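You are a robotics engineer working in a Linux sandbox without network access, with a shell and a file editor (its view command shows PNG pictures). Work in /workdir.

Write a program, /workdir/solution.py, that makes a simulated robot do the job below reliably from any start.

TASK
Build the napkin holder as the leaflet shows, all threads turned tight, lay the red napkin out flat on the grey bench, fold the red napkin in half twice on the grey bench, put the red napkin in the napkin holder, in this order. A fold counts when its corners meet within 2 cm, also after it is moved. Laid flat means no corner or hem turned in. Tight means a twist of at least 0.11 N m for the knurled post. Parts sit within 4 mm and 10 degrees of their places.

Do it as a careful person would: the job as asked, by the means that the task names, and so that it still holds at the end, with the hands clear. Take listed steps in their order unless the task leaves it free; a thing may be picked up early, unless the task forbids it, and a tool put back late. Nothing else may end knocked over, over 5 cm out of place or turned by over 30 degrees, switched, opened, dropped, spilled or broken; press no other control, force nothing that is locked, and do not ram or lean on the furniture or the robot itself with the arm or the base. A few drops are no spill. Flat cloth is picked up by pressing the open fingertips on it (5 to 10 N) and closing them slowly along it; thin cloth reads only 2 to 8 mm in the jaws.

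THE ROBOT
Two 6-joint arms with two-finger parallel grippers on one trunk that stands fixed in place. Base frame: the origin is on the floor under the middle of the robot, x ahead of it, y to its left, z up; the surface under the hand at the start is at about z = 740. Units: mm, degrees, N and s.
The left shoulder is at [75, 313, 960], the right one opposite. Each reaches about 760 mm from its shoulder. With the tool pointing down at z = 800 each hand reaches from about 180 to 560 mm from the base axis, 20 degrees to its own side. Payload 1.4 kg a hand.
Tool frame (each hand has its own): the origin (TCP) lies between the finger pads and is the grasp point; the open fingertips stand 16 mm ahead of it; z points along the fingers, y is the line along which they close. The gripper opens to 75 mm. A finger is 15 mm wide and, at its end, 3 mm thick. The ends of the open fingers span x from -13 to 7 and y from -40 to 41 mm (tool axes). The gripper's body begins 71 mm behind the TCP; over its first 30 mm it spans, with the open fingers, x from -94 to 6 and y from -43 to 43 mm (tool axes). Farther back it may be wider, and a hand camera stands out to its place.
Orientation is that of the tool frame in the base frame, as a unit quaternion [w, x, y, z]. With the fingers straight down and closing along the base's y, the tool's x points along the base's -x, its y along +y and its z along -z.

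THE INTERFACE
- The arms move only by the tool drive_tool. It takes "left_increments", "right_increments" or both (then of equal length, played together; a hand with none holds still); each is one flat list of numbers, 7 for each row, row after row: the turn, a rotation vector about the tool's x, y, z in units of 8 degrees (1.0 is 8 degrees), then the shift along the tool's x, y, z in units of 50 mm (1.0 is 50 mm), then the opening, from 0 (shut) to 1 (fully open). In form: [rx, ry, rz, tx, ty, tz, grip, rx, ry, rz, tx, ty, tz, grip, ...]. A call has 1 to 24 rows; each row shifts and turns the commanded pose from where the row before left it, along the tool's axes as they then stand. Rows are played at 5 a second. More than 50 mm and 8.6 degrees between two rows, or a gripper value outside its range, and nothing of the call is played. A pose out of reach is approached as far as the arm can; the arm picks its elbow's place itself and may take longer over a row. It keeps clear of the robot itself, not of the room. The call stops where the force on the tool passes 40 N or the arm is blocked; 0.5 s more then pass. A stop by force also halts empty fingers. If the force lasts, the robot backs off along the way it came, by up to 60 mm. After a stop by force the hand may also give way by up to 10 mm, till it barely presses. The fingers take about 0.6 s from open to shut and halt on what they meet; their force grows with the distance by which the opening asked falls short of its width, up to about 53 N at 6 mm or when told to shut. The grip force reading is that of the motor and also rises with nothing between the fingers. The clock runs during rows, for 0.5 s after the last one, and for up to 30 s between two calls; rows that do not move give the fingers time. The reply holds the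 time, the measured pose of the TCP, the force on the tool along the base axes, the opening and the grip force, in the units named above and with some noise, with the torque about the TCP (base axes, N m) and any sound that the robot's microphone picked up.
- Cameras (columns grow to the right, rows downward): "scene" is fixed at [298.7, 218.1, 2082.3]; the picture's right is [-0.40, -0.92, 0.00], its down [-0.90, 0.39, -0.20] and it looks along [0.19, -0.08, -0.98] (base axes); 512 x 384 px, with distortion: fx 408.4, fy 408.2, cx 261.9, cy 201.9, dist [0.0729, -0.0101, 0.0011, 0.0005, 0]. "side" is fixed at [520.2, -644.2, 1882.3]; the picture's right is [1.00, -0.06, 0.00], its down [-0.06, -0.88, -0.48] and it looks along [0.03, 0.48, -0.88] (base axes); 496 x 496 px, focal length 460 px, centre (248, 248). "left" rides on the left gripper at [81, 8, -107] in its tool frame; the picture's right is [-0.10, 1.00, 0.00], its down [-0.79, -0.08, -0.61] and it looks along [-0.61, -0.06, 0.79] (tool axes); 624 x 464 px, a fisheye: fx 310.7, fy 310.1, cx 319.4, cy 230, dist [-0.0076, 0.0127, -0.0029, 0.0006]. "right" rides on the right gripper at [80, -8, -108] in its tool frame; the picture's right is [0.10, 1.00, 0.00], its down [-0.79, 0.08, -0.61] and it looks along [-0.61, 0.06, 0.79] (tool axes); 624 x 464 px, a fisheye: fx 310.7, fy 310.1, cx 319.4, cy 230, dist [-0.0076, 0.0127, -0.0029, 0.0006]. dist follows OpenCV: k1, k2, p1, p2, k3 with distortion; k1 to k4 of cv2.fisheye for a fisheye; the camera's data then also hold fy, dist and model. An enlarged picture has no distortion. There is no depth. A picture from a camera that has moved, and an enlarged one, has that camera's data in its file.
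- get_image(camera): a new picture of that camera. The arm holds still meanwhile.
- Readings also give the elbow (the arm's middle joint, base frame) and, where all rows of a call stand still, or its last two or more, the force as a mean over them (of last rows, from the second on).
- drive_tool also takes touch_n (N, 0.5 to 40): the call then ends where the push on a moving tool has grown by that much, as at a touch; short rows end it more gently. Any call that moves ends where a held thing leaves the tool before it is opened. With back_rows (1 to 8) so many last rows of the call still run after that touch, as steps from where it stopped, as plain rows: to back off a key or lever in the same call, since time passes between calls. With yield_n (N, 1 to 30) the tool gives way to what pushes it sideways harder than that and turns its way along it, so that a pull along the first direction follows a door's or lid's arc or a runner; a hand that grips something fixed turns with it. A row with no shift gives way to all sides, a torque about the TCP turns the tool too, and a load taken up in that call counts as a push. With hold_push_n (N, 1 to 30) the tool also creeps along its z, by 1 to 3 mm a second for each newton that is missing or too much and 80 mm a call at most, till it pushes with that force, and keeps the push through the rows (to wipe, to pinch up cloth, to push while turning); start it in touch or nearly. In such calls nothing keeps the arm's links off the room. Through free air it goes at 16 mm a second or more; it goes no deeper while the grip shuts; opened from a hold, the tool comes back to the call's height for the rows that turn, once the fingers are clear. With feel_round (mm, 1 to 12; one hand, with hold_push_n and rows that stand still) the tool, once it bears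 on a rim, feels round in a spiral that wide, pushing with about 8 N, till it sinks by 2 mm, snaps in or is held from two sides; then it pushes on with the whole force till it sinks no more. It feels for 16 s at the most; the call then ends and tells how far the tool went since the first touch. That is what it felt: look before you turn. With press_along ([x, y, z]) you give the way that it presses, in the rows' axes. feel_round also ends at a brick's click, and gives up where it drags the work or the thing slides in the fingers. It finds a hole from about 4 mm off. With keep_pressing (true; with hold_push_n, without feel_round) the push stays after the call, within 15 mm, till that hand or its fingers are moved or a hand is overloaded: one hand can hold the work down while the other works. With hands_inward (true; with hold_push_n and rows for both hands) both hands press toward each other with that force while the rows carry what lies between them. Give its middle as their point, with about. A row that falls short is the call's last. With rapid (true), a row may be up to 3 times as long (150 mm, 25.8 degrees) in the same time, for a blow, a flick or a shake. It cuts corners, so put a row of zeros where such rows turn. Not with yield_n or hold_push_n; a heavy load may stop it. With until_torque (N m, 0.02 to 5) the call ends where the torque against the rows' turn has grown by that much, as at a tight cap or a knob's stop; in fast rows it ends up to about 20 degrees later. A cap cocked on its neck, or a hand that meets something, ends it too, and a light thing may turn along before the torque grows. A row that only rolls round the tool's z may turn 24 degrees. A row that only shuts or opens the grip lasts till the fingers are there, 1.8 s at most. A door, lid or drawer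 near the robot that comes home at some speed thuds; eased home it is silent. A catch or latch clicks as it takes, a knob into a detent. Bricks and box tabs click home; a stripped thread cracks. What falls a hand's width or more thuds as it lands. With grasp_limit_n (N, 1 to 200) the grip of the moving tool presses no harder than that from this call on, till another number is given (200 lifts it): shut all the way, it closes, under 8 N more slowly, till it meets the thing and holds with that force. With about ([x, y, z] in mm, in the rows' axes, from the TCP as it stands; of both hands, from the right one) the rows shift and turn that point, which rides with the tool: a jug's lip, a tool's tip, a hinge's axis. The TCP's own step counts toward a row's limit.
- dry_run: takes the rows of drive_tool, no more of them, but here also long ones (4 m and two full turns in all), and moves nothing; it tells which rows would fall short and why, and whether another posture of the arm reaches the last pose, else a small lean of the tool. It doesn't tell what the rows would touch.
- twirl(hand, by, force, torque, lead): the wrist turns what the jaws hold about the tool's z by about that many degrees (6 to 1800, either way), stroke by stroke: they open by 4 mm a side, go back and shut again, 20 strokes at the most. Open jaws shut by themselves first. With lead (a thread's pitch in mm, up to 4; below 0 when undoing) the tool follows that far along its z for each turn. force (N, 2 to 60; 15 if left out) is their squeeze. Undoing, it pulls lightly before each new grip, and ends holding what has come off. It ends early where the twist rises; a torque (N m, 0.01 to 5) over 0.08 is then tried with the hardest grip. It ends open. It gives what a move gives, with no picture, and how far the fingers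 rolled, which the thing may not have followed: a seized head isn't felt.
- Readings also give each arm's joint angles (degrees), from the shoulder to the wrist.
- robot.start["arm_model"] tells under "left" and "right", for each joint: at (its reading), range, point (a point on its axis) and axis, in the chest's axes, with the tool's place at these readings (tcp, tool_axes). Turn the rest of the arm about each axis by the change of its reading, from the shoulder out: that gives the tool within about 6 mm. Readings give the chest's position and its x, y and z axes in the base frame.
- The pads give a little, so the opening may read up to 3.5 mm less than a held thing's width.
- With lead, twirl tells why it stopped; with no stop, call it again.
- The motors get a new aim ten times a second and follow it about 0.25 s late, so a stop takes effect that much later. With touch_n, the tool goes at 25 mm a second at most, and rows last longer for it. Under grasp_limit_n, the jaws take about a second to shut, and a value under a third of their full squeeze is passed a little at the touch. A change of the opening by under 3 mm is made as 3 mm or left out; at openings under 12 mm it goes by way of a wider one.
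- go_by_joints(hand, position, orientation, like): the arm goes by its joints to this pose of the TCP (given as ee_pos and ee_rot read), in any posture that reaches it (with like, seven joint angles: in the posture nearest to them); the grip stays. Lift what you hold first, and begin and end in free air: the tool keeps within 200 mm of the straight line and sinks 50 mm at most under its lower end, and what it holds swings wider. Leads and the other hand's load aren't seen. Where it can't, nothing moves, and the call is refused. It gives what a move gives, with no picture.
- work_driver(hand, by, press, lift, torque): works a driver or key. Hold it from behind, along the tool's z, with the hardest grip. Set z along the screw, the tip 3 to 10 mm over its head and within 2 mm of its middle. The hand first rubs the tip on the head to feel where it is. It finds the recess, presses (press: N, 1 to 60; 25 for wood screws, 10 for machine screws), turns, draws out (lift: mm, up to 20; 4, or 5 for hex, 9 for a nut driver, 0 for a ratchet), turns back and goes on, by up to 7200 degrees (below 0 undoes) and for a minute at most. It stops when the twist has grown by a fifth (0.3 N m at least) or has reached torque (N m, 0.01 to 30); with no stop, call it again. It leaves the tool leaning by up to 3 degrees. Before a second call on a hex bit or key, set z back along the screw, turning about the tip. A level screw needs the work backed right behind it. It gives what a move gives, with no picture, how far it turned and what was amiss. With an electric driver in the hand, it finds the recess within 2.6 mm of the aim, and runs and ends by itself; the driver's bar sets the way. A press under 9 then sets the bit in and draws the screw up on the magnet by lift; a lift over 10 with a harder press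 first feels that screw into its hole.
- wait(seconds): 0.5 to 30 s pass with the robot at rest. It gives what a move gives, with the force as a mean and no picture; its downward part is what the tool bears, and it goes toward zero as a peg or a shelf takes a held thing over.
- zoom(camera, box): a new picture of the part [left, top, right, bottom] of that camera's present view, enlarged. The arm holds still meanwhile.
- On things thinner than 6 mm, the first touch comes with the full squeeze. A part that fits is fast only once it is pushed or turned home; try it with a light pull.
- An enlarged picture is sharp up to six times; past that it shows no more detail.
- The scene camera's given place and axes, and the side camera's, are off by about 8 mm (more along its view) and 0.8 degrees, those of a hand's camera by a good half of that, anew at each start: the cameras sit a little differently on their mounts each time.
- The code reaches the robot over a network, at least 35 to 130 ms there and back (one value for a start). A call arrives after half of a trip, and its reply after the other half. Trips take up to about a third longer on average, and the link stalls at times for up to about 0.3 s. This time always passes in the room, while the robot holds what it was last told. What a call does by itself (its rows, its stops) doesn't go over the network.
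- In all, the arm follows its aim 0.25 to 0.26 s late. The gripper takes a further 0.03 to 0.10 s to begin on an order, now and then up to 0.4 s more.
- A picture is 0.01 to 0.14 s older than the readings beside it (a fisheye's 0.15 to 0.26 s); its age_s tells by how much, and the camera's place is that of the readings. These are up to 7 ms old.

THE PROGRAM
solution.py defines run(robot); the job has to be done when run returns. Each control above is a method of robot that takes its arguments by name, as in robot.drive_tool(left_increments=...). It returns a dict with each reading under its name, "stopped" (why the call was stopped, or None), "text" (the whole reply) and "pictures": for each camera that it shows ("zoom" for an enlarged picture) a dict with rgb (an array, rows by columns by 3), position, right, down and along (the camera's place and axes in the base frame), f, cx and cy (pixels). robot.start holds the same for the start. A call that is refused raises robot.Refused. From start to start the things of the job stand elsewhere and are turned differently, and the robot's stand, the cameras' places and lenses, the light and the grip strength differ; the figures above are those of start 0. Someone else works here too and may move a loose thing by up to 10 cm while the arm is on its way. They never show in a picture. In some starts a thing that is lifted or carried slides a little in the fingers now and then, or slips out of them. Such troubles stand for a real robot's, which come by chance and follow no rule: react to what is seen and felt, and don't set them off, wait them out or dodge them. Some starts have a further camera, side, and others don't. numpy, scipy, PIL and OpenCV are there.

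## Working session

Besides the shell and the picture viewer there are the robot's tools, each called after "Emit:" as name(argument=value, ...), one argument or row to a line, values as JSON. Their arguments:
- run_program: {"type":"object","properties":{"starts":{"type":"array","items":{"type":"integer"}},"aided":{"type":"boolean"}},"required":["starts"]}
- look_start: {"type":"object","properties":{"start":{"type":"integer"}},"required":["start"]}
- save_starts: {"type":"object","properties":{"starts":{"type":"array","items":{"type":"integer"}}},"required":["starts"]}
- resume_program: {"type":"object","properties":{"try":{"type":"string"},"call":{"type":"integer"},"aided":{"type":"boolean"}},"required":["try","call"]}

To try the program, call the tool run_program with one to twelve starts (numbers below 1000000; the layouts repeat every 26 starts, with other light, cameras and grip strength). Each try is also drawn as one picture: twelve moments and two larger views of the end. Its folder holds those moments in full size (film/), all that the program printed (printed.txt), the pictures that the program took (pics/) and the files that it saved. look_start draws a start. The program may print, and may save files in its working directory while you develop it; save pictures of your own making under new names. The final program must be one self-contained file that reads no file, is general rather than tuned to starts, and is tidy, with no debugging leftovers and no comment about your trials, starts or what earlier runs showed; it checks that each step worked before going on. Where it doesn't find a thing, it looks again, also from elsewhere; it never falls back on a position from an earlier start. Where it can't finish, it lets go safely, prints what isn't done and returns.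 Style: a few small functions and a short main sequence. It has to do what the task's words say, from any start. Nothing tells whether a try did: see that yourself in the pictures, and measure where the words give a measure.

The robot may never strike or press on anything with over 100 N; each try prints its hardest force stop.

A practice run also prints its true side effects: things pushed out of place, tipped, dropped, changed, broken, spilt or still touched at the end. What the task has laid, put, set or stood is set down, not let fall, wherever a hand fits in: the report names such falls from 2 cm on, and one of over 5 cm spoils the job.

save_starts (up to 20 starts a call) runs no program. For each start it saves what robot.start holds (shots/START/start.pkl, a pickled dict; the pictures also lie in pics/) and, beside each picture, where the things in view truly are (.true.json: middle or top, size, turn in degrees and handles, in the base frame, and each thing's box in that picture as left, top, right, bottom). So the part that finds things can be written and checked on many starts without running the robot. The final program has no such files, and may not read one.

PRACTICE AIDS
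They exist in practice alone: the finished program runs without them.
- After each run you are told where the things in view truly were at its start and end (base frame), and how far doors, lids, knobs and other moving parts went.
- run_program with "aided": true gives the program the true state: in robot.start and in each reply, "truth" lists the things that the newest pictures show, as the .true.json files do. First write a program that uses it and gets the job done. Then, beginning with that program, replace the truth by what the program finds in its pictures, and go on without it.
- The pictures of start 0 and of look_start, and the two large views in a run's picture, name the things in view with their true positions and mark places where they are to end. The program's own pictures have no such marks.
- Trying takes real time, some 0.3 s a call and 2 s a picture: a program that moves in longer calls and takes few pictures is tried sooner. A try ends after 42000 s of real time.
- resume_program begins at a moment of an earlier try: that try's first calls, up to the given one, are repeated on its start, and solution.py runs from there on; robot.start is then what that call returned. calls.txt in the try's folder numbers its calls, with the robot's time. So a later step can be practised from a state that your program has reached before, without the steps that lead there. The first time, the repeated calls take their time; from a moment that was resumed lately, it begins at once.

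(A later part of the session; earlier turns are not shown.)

```bash
cd /workdir/dev && cat > gapest.py <<'EOF'
from vc import *
import glob,re,sys
def feats(c,u,v):
    ang=np.degrees(np.angle(c.weave[c.depth>10].sum()))/4; axes=[turn(Z,ang+90*k)[:2,0] for k in range(4)]
    u=max(axes,key=lambda a:a@u); v=square_to(u)*np.sign(square_to(u)@v)
    P=(c.outline-c.centre)@np.c_[u,v]
    hem=P[P[:,1]>20,0].max(); crease=np.median(P[(abs(P[:,1]-50)<25)&(P[:,0]<0),0]); crease2=np.median(P[(abs(P[:,1]+50)<25)&(P[:,0]<0),0]); hem2=np.median(P[(abs(P[:,1]+50)<25)&(P[:,0]>0),0])
    side=P[P[:,0]>30,1].max(); closed=P[P[:,0]>30,1].min()
    def ph(lo,vs):
        st=np.arange(lo,lo+50.); return wave_shift(stripe_wave(c.read(c.red,strip(c.centre,u,st,vs[:,None]*v)),st))
    vs=np.arange(15,70,2.)
    return dict(u=u,v=v,hem=hem,crease=crease,side=side,closed=closed,far=ph(hem-85,vs),near=ph(crease+12,vs),hem2=hem2,crease2=crease2,sq=c.squareness(c.depth>10,u),fill=c.share*375**2/np.prod(c.rectangle()[1]))
if __name__=='__main__':
  rows=[]
  for p in sorted(glob.glob('/workdir/runs/*/*.pk')):
    r,n=p[:-3].split('/')[-2:]
    if not re.fullmatch(r'f2(_\d+)?|s(_?\d+)?|c[01]',n) or r[:3] in('018','028','030') or (n=='f2' and r[:3] in ('079','080','108','109')): continue
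    try: c=cl(r,n); T=np.array(kept(r,n).truth[0]['own_corners'])
    except Exception: continue
    gap=max(norm(a-b) for a in T for b in T)
    if c.share>0.33 : continue
    d=np.median(c.tc,0)-c.centre; f=feats(c,X[:2],Y[:2]*np.sign(d[1])) if n[0]!='c' else None
    if f is None: continue
    q=(c.tc-c.centre)@np.c_[f['u'],f['v']]
    tops=[f['hem']-10+(f['far']+o-f['hem']+10+25)%50-25 for o in (33.8,41.2)]
    k=np.abs(np.array(tops)[:,None]-q[:,0][T[:,2]==T[:,2].max()]).min(1).argmin(); top=tops[k]
    slack=(f['near']-f['far']+25)%50-25; Tm=top-f['crease']+slack; bottom=f['crease']+374-Tm
    gx=f['hem']-1.3-min(top,bottom); gy=f['side']-f['closed']-190
    print(r[:3],n.ljust(5),'true %3.0f (%3.0f %3.0f) est %3.0f (%3.0f %3.0f)'%(gap,*np.ptp(q,axis=0),np.hypot(gx,gy),gx,gy),'x',(q[:,0]-f['hem']).round(),'top %.0f bot %.0f slack %.0f sq %.2f fill %.2f'%(top-f['hem'],bottom-f['hem'],slack,f['sq'],f['fill']))
EOF
../py gapest.py
```

```text
062 f2    true 151 ( 56 150) est  47 ( 31  36) x [  1. -32. -55. -27.] top -28 bot -32 slack 4 sq 0.66 fill 0.85
063 f2    true  40 ( 40  22) est  15 ( 13   8) x [ -3. -14. -43. -24.] top -14 bot -6 slack 11 sq 0.76 fill 0.94
064 f2    true 110 ( 64 109) est 101 ( 98  23) x [-55.   9. -40. -45.] top 9 bot -100 slack 9 sq 0.67 fill 0.81
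068 f2    true 146 ( 61 132) est 106 ( 96  45) x [  1.  12. -49. -48.] top -2 bot -98 slack 5 sq 0.63 fill 0.79
069 f2    true  34 ( 24  27) est  15 ( 13   8) x [  0.  -3. -20. -24.] top -14 bot -10 slack 0 sq 0.76 fill 0.94
071 f2    true  39 ( 36  14) est  11 (  7   9) x [ -6.  -4.  -5. -41.] top -4 bot -8 slack 0 sq 0.77 fill 0.91
072 f2    true 172 ( 84 163) est  18 ( 13  12) x [ 49.  18.  -1. -35.] top 6 bot -15 slack 1 sq 0.70 fill 0.78
073 f2    true 178 ( 95 150) est  76 ( 38  66) x [-35.  42. -28. -53.] top -23 bot -39 slack 4 sq 0.60 fill 0.72
074 f2    true  45 ( 35  34) est  43 ( 42   9) x [  0. -10.  -9. -34.] top 12 bot -43 slack 3 sq 0.69 fill 0.91
074 s0    true 119 ( 55 106) est  52 ( 33  40) x [ -0.  -3. -56. -30.] top -35 bot 39 slack 2 sq 0.62 fill 0.76
074 s1    true 204 ( 11 203) est  80 (  3  80) x [-37. -42. -48. -38.] top -4 bot 100 slack 2 sq 0.49 fill 0.75
078 f2    true  30 ( 24  18) est  17 ( 17   2) x [  1. -17. -23. -21.] top -18 bot -14 slack 1 sq 0.77 fill 0.94
079 s0    true  19 ( 17  16) est  15 ( 15   4) x [  1.  -5.  -6. -16.] top -16 bot 7 slack 1 sq 0.75 fill 0.95
080 s0    true  35 ( 18  34) est  27 ( 19  18) x [ -2. -13. -12. -20.] top -21 bot 10 slack 2 sq 0.74 fill 0.91
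081 f2    true  32 ( 27  18) est  18 ( 18   1) x [  0. -26. -27. -21.] top -19 bot -18 slack 2 sq 0.76 fill 0.94
082 f2    true  31 ( 25  19) est  15 ( 14   4) x [  1. -18. -24. -17.] top -16 bot -15 slack 1 sq 0.77 fill 0.94
083 f2    true 156 (100 154) est 106 (100  36) x [  9. -92. -68. -64.] top -12 bot -101 slack -1 sq 0.59 fill 0.74
086 f2    true  32 ( 27  17) est  25 ( 25   0) x [  1. -23. -26. -22.] top -26 bot -7 slack 3 sq 0.74 fill 0.95
089 f2    true  59 ( 52  44) est  25 ( 25  -1) x [  1. -26. -51. -25.] top -26 bot -17 slack 3 sq 0.75 fill 0.92
090 f2_2  true 104 (104  21) est  56 ( 56  -1) x [   1.  -81. -103.  -22.] top -18 bot -57 slack -2 sq 0.70 fill 0.93
090 f2_8  true  26 ( 23  11) est  11 ( 11  -1) x [ -2. -25.  -4.  -1.] top -3 bot -13 slack -1 sq 0.77 fill 0.94
090 s_8   true  16 ( 11  13) est  10 (  9  -2) x [ -9.  -4. -14.  -3.] top -11 bot -2 slack 8 sq 0.60 fill 0.95
090 f2_2  true  30 ( 26  17) est  28 ( 27   5) x [  1.   1. -23. -26.] top -13 bot -29 slack 1 sq 0.76 fill 0.93
090 f2_8  true  30 ( 22  22) est  23 ( 18  15) x [  1. -21.  -6.  -1.] top -19 bot -8 slack 7 sq 0.74 fill 0.93
090 s_2   true  54 ( 50  24) est  55 ( 53  17) x [  1. -26. -49.  -9.] top 4 bot -54 slack 4 sq 0.68 fill 0.90
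090 s_8   true  19 ( 19  10) est  19 ( 19   1) x [ -0. -19.  -4.  -3.] top -21 bot 14 slack 2 sq 0.74 fill 0.96
090 f2_3  true  30 ( 30  18) est  22 ( 22   4) x [  0.  -2. -30. -19.] top -20 bot -23 slack 2 sq 0.78 fill 0.94
090 s_3   true 154 ( 82 131) est  37 ( 36   5) x [ 51.  22.  -5. -30.] top 11 bot -38 slack 3 sq 0.53 fill 0.79
090 f2_2  true  24 ( 22  10) est  15 ( 15   2) x [ -0. -16. -23. -14.] top -17 bot -16 slack 1 sq 0.78 fill 0.95
090 f2_9  true  17 ( 17   6) est  14 ( 14   3) x [ -1. -11. -18. -14.] top -15 bot -6 slack 2 sq 0.75 fill 0.98
090 s_2   true  27 ( 19  19) est  20 ( 16  13) x [  1. -17. -18. -15.] top -17 bot -4 slack 1 sq 0.76 fill 0.92
090 s_9   true  51 ( 30  40) est  44 ( 25  36) x [ -0. -19. -30. -16.] top -26 bot 17 slack -0 sq 0.69 fill 0.84
090 f2_6  true  40 ( 28  29) est  16 ( 15   6) x [-28. -24.   0. -22.] top -17 bot -6 slack 1 sq 0.75 fill 0.93
090 s_6   true  43 ( 24  37) est  16 ( 15   6) x [-21. -22.   1. -23.] top -16 bot 11 slack 1 sq 0.71 fill 0.92
091 f2    true 179 (160 139) est  39 ( 35  16) x [-238.  -78. -154. -158.] top 4 bot -37 slack 15 sq 0.55 fill 0.84
096 f2    true 200 (177 177) est  21 ( 19   9) x [-225.  -48. -183. -186.] top -21 bot 21 slack 5 sq 0.52 fill 0.79
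098 f2    true  90 ( 55  71) est  21 (  4  20) x [-205. -152. -151. -158.] top -5 bot 4 slack 4 sq 0.52 fill 0.82
106 f2    true  32 ( 27  22) est  19 ( 18   7) x [  0. -19. -27. -13.] top -14 bot -19 slack 1 sq 0.77 fill 0.96
107 f2    true  23 ( 21   9) est  15 ( 15   0) x [  2. -16. -18. -20.] top -16 bot -11 slack 0 sq 0.78 fill 0.95
110 f2    true 150 ( 53 146) est  50 ( 24  43) x [ 18. -29. -34.  -4.] top -4 bot -25 slack 1 sq 0.70 fill 0.78
111 f2    true  24 ( 20  15) est  11 (  0  11) x [ -1.  -3.  -4. -21.] top -2 bot 0 slack -0 sq 0.77 fill 0.95
111 s     true  20 ( 18  18) est  16 ( 15   5) x [ -3. -14. -18.   1.] top -16 bot 13 slack 1 sq 0.76 fill 0.96
112 f2    true  40 ( 35  21) est  24 ( 21  12) x [  1. -21. -34. -16.] top -17 bot -22 slack -1 sq 0.78 fill 0.91
113 f2    true 121 ( 54 113) est  20 (  6  19) x [ 29.  44. -10.  -2.] top -8 bot 19 slack 1 sq 0.71 fill 0.79
```

```bash
cd /workdir
cat > tests/l1.py <<'EOF'
def first_t(run):
    import re
    return int(re.search(r'checkpoint t_\d+: call (\d+)', open(f'/workdir/runs/{run}/log.txt').read())[1])
def goto(d, pts, step=0):
    keep_ = d.stops; d.stops = np.array([keep_[0]] * 3 + [d.end @ shift(x, 0, z) @ turn(Y, -l) for x, z, l in pts]); P = d.paths(3); d.stops = keep_
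    rig = d.room.rig
    return sweep(rig, P, step) if step else rig.drive({h: [(t, 0) for t in p] for h, p in P.items()}, rapid=True)
END = [(28, 17, 30), (0, 10, 30)]
PULLS = {'old': ((245, 188, 22), [(165, 168, 22), (100, 100, 24), (58, 46, 27)]),
 'slow': ((280, 180, 22), [(240, 162, 22), (200, 146, 22), (160, 126, 22), (122, 100, 24), (88, 70, 26), (58, 40, 27)]),
 'brush': ((280, 180, 22), [(205, 155, 22), (130, 122, 24), (62, 60, 27)]),
 'fast': ((280, 180, 22), [(165, 150, 22), (62, 70, 27)]),
 'steep': ((245, 180, 22), [(160, 125, 24), (70, 50, 27)])}
def state(d):
    d.room.rig.robot.get_image(camera='scene'); tc = tcs(d.room); p = carry(inv(d.end), tc)
    return f'{pair_gaps(tc)[-1]:3d} x' + ' '.join('%4.0f' % v for v in p[:, 0]) + ' y' + ' '.join('%4.0f' % v for v in np.abs(p[:, 1])), p
@guard
def run(robot):
    global FOLD_KINDS
    src = f'090_start{start_no()}'
    room, _ = restore(robot, src, first_t(src)); relink(room); rig = room.rig; FOLD_KINDS = ((20, 72, False, 7, 6), (14, 72, False, 7, 6))
    for h in rig.hands: h.squeeze = 0
    c = look(room, 't'); tag[0] = 'f2'
    d = plan_fold(room, c, unit(c.tc.mean(0)[:2] - c.centre)); mark(c, d)
    d.shifts = pinch_up(room, c, {hand: (path[0], d.grips[hand][1]) for hand, path in d.paths(0, 1).items()})
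    sweep(rig, d.paths(1, 7), 40); checkpoint(room, 'hang'); w0 = d.width; say([h.width for h in rig.hands])
    for by in (0, -10, 5):
        for name, (hang, swing) in PULLS.items():
            d.width = w0 + by
            goto(d, [(hang[0], 205, 22)], 25); rig.update(rig.robot.wait(seconds=1.2)); goto(d, [hang], 15); _, p = state(d)
            goto(d, swing); goto(d, END, 14); say(by, name.ljust(5), state(d)[0], '| z', p[:, 2].round().astype(int).tolist())
            goto(d, [(40, 90, 26), (130, 170, 22)], 40)
    say([h.width for h in rig.hands])
EOF
python3 build.py tests/cloth_common.py tests/l1.py
```

```text
(no output)
```

Emit:
resume_program(
  try="090_start2",
  call=106,
  aided=true,
)

```text
start 2: the program ran to its end; ended at 386 s after 145 calls; force stops 0; side effects: napkin is still touched; picture: runs/114_start2/film.png
truly, at the start (base frame, mm): napkin holder middle [501.0, -301.0, 752.0], turned -152.0 degrees; name plate middle [334.0, 392.0, 769.0], turned -69.0 degrees; wire rail middle [491.0, 491.0, 778.0], turned -69.0 degrees; knurled post middle [388.0, 492.0, 757.0], turned -115.0 degrees; wire rail middle [517.0, 426.0, 778.0], turned -69.0 degrees; knurled post middle [673.0, 387.0, 751.0], turned 4.0 degrees; red napkin middle [492.0, 147.0, 760.0], its own corners [[519.0, 202.0, 741.0], [597.0, 111.0, 741.0], [521.0, 47.0, 741.0], [347.0, 227.0, 741.0]], 24% lying open; grey bench top [648.0, 80.0, 740.0], turned -90.0 degrees; napkin holder top [501.0, -301.0, 752.0], turned -152.0 degrees; rail board middle [453.0, 439.0, 755.0], turned -69.0 degrees
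truly, at the end (base frame, mm): napkin holder middle [501.0, -301.0, 752.0], turned -152.0 degrees; name plate middle [334.0, 392.0, 769.0], turned -69.0 degrees; wire rail middle [491.0, 491.0, 778.0], turned -69.0 degrees; knurled post middle [388.0, 492.0, 757.0], turned -115.0 degrees; wire rail middle [517.0, 426.0, 778.0], turned -69.0 degrees; knurled post middle [673.0, 387.0, 751.0], turned 4.0 degrees; red napkin middle [462.0, 22.0, 839.0], its own corners [[485.0, 107.0, 741.0], [482.0, 105.0, 749.0], [481.0, 107.0, 756.0], [449.0, 106.0, 757.0]], 6% lying open; grey bench top [648.0, 80.0, 740.0], turned -90.0 degrees; napkin holder top [501.0, -301.0, 752.0], turned -152.0 degrees; rail board middle [453.0, 439.0, 755.0], turned -69.0 degrees
[3.4, 3.4]
0 old    30 x 176  170  165  146 y  93   90   92   97 | z [19, 32, 40, 40]
0 slow   25 x 184  177  171  159 y  85   83   85   89 | z [9, 23, 31, 29]
0 brush  27 x 184  175  170  157 y  84   83   84   86 | z [10, 23, 31, 27]
0 fast   25 x 174  164  161  149 y  96   94   94   93 | z [9, 23, 31, 27]
0 steep  25 x 183  175  171  158 y  84   84   84   89 | z [8, 22, 29, 26]
-10 old    29 x 175  165  161  146 y  98   95   95  100 | z [17, 30, 38, 34]
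-10 slow   23 x 187  178  174  165 y  86   81   83   81 | z [7, 22, 29, 26]
-10 brush  24 x 186  176  172  163 y  88   85   87   83 | z [7, 21, 29, 25]
-10 fast   29 x 176  164  161  147 y  96   94   96   93 | z [8, 22, 29, 25]
-10 steep  29 x 174  167  164  145 y 100   95   95  100 | z [5, 20, 26, 24]
5 old    33 x 175  169  164  142 y  97   94   95   98 | z [15, 29, 35, 37]
5 slow   30 x 173  170  165  143 y 100   93   94  101 | z [7, 21, 28, 28]
5 brush  29 x 174  167  162  145 y  99   95   96   99 | z [6, 20, 27, 28]
5 fast   30 x 175  166  163  145 y  96   95   95   96 | z [6, 20, 27, 27]
5 steep  31 x 175  170  166  144 y  97   95   95  102 | z [7, 21, 28, 28]
[3.1, 3.4]
```

Emit:
resume_program(
  try="090_start3",
  call=109,
  aided=true,
)

```text
start 3: the program ran to its end; ended at 387 s after 145 calls; force stops 0; side effects: napkin is still touched; picture: runs/115_start3/film.png
truly, at the start (base frame, mm): napkin holder middle [508.0, -368.0, 752.0], turned 42.0 degrees; name plate middle [340.0, 391.0, 769.0], turned -103.0 degrees; wire rail middle [527.0, 383.0, 778.0], turned -103.0 degrees; knurled post middle [647.0, 407.0, 751.0], turned 43.0 degrees; wire rail middle [510.0, 315.0, 778.0], turned -103.0 degrees; knurled post middle [386.0, 378.0, 760.0], turned -58.0 degrees; red napkin middle [506.0, -6.0, 759.0], its own corners [[539.0, 16.0, 741.0], [593.0, -76.0, 742.0], [491.0, -103.0, 741.0], [377.0, 105.0, 741.0]], 24% lying open; grey bench top [648.0, -20.0, 740.0], turned -90.0 degrees; napkin holder top [508.0, -368.0, 752.0], turned 42.0 degrees; rail board middle [465.0, 361.0, 755.0], turned -103.0 degrees
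truly, at the end (base frame, mm): napkin holder middle [508.0, -368.0, 752.0], turned 42.0 degrees; name plate middle [340.0, 391.0, 769.0], turned -103.0 degrees; wire rail middle [527.0, 383.0, 778.0], turned -103.0 degrees; knurled post middle [647.0, 407.0, 751.0], turned 43.0 degrees; wire rail middle [510.0, 315.0, 778.0], turned -103.0 degrees; knurled post middle [386.0, 378.0, 760.0], turned -58.0 degrees; red napkin middle [456.0, 4.0, 832.0], its own corners [[502.0, -73.0, 741.0], [468.0, -76.0, 747.0], [458.0, -77.0, 746.0], [487.0, -97.0, 755.0]], 9% lying open; grey bench top [648.0, -20.0, 740.0], turned -90.0 degrees; napkin holder top [508.0, -368.0, 752.0], turned 42.0 degrees; rail board middle [465.0, 361.0, 755.0], turned -103.0 degrees
[3.7, 3.1]
0 old    40 x 191  160  152  155 y  89   84   92  107 | z [-1, 20, 23, 27]
0 slow   43 x 196  163  158  160 y  78   81   86  101 | z [-1, 8, 10, 14]
0 brush  42 x 194  162  155  158 y  81   80   85  103 | z [-1, 9, 12, 17]
0 fast   42 x 192  158  151  156 y  83   85   89  105 | z [-1, 16, 17, 25]
0 steep  44 x 191  157  154  153 y  85   87   88  107 | z [-1, 18, 19, 27]
-10 old    45 x 192  158  153  153 y  83   84   86  106 | z [-1, 23, 23, 32]
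-10 slow   44 x 192  159  152  155 y  79   82   84  103 | z [-1, 17, 16, 27]
-10 brush  44 x 193  160  153  155 y  81   83   85  103 | z [-1, 17, 15, 26]
-10 fast   44 x 192  159  152  155 y  80   81   83  103 | z [-1, 17, 16, 27]
-10 steep  45 x 194  161  158  157 y  79   84   83  104 | z [-1, 14, 14, 22]
5 old    44 x 193  160  157  157 y  81   85   85  107 | z [-1, 23, 23, 30]
5 slow   44 x 194  162  157  158 y  80   82   83  105 | z [-1, 17, 17, 25]
5 brush  44 x 195  163  158  159 y  77   78   78  103 | z [-1, 17, 17, 25]
5 fast   45 x 196  165  159  161 y  74   74   74  102 | z [-1, 19, 18, 27]
5 steep  46 x 195  161  160  159 y  76   81   80  104 | z [-1, 17, 18, 25]
[3.7, 3.1]
```

```bash
cd /workdir
./py - <<'EOF'
from sub import sub
sub('h_handling.py','late press pace edge", defaults=(0.0, 0.0, True, False, PINCH_OPENING, False, 12.0, 5.0, False))','late press pace edge leans", defaults=(0.0, 0.0, True, False, PINCH_OPENING, False, 12.0, 5.0, False, (0, 10, 20, 27, 38)))')
sub('h_handling.py','''options = [(pinch.cost + (lean / 13) ** 2, pinch, flat_pose(*pinch.place, heading(pinch.closing), CLOTH_Z) @ turn(X, lean) @ turn(Z, yaw) @ DOWN @ pose(-FINGERTIPS))
                   for pinch in self.pinches[sign] for lean in (0, 10, -10, 20, -20, 27, -27, 38, -38) for yaw in (90, -90)]''',
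'''options = [(pinch.cost + (lean / 13) ** 2, pinch, flat_pose(*pinch.place, heading(pinch.closing), CLOTH_Z + abs(lean) / 10) @ turn(X, lean) @ turn(Z, yaw) @ DOWN @ pose(-FINGERTIPS))
                   for pinch in self.pinches[sign] for lean in {*pinch.leans, *np.negative(pinch.leans)} for yaw in (90, -90)]''')
EOF
cat > tests/t1.py <<'EOF'
VARS = [dict(first=26), dict(first=0)]
def first_t(run):
    import re
    return int(re.search(r'checkpoint t_\d+: call (\d+)', open(f'/workdir/runs/{run}/log.txt').read())[1])
def edge_view(room, h, name):
    v = h.picture(); z = room.rig.zoom(v, carry(h.pose, box((0, -35), (-58, 58), (-35, 50)))); keep(z, name)
def phase(cloth, pinch):
    steps = np.arange(-75, 75); aside = np.arange(0, 16, 2)[:, None] * square_to(pinch.closing) * np.sign(square_to(pinch.closing) @ (cloth.centre - pinch.place))
    return wave_shift(stripe_wave(cloth.read(cloth.red, strip(pinch.place, pinch.closing, steps, aside)), steps))
def plan_fold2(room, c, opened, insets=(16, 14), leans=((50,), (20, 27, 38))):
    frame, size = c.rectangle(); way = frame[:2, 0] * np.sign(frame[:2, 0] @ opened)
    ps = [middle_pinch(c, at(frame)[:2] + s * size[0] / 2 * way, -s * way, i, 74, False, 7, 6)._replace(leans=l) for s, i, l in zip((1, -1), insets, leans)]
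    ph = np.array([phase(c, p) for p in ps]); print('   phases', ph)
    return fold_drape(room, [p._replace(place=p.place + (f - ph.mean()) * p.closing) for p, f in zip(ps, ph)])
def state(d, frame):
    d.room.rig.robot.get_image(camera='scene'); tc = tcs(d.room); p = carry(inv(frame), tc)
    return f'{pair_gaps(tc)[-1]:3d} x' + ' '.join('%4.0f' % v for v in p[:, 0]) + ' y' + ' '.join('%4.0f' % v for v in np.abs(p[:, 1])) + ' z' + ' '.join('%3.0f' % v for v in p[:, 2]) + f' {[h.width for h in d.room.rig.hands]}'
def draw(rig, rests, ends, press=7, pace=6):
    pressed = lambda h, w, share=1.0, jig=0.0: (h.pushing(rests[h], -share * press * Z, FINGERTIPS) @ shift(jig), w)
    rig.drive({h: [pressed(h, h.opening, s) for s in (0, 0.3, 0.6, 1, 1)] for h in rests})
    if rig.drive({h: [pressed(h, max(w, ends[h]), 1, 0.6 * (i % 2)) for i, w in enumerate([*np.arange(h.opening, 11, -pace)[1:], 0, 0])] for h in rests}):
        rig.drive({h: [pressed(h, h.width)] * 2 + [pressed(h, ends[h])] * 3 for h in rests})
    sweep(rig, {h: [r] for h, r in rests.items()}, 15)
    for _ in range(8):
        if any(h.squeeze < 25 and h.width > PLEAT and not ends[h] for h in rests): rig.update(rig.robot.wait(seconds=0.7))
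def release(d):
    rig = d.room.rig; parting = 18; shares = (0.5, 1.0)
    e = rig.drive({hand: [(blend(*path[:2], share), share * parting) for share in shares] + [(blend(*path[1:], share), parting) for share in (0, 0.4, 1)] for hand, path in d.paths(-3).items()})
    if e: say('release', e[:80]); let_go(rig, dict.fromkeys(rig.hands, 30), 50)
@guard
def run(robot):
    src = f'090_start{start_no()}'
    room, _ = restore(robot, src, first_t(src)); relink(room); rig = room.rig; var = VARS[(run_no() - 116) // 2 % len(VARS)]; say(var)
    for h in rig.hands: h.squeeze = 0
    c = look(room, 't'); tag[0] = 'f2'
    d = plan_fold2(room, c, unit(c.tc.mean(0)[:2] - c.centre)); mark(c, d); say('start', state(d, d.start), round(d.cost))
    T = {hand: (path[0], d.grips[hand][1]) for hand, path in d.paths(0, 1).items()}; O = max(T, key=lambda h: T[h][1].leans[0]); C = rig.other(O)
    for h, (t, p) in T.items(): travel(room, h, backed(t, 45), p.opening)
    goal = lambda z: {h: moved(t, z * Z + d.shifts[h]) for h, (t, p) in T.items()}
    sweep(rig, {h: [g] for h, g in goal(4).items()}, 20); rig.settle(goal(4), 2.0, 1)
    for h, (t, p) in T.items(): d.shifts[h] = seen_shift(h, c, p.place, np.zeros(3))
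    rig.settle(goal(4), 1.3, 3); rests = {h: moved(h.aim, -6 * Z) for h in T}
    draw(rig, rests, {O: 26, C: var['first']}); say('draw1', state(d, d.start))
    if var['first']:
        rig.drive({h: [(moved(rests[h], z * Z), w) for z, w in ((8, 26), (14, 26), (14, 74), (14, 74), (14, 74), (8, 74))] for h in T})
    else:
        rig.drive({O: [(moved(rests[O], z * Z), w) for z, w in ((8, 26), (14, 26), (14, 74), (14, 74), (14, 74), (8, 74))], C: [(moved(rests[C], z * Z), 0) for z in (0, 0, 12, 24, 34, 34)]})
    say('open ', state(d, d.start)); edge_view(room, O, 'open')
    draw(rig, rests if var['first'] else {O: rests[O]}, {O: 0, C: 0}); say('draw2', state(d, d.start), [round(float(off_middle(h, c, p, 58)), 1) for h, (t, p) in T.items()]); edge_view(room, O, 'shut')
    if not var['first']: d.shifts[C] = d.shifts[C] + 22 * Z
    sweep(rig, d.paths(1, 7), 40); rig.update(rig.robot.wait(seconds=1.0)); sweep(rig, d.paths(7, 8), 15); landing = 8 + len(d.pull.swing)
    edge_view(room, O, 'hang'); say('hang ', state(d, d.end))
    rig.drive({hand: [(tool, 0) for tool in path] for hand, path in d.paths(8, landing).items()}, rapid=True); sweep(rig, d.paths(landing, -2), 14)
    edge_view(room, O, 'down'); say('down ', state(d, d.end)); release(d)
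    c = look(room, 'f2'); say('laid ', state(d, d.end))
EOF
python3 build.py tests/cloth_common.py tests/t1.py; sed -i 's/^def release(d)/def release_d(d)/; s/; release(d)/; release_d(d)/' tests/t1.py; python3 build.py tests/cloth_common.py tests/t1.py
cat > dev/off1.py <<'EOF'
from vc import *
import lib
src=open('/workdir/tests/t1.py').read().split('@guard')[0]; exec(src,lib.__dict__)
for r,n in (('090_start2',106),('090_start3',109)):
    room=ck(r,n); room=room[0] if isinstance(room,tuple) else room; c=cl(r,'t_2')
    for L in (45,50,58):
        d=lib.plan_fold2(room,c,unit(c.tc.mean(0)-c.centre),leans=((L,),(20,27,38))); print(r,L,d.cost,[(h.name,round(heading(t[0][:3,0])),[round(float(np.degrees(np.arccos(-p[2,2])))) for p in t[[0,6,-1]]]) for h,t in d.paths(0).items()])
EOF
cd dev; ../py off1.py 2>&1 | grep -v phases | tail
```

```text
090_start2 45 inf []
090_start2 50 inf []
090_start2 58 inf []
090_start3 45 18.350574800504166 [('left', 96, [27, 34, 40]), ('right', -84, [45, 49, 52])]
090_start3 50 inf []
090_start3 58 inf []
```

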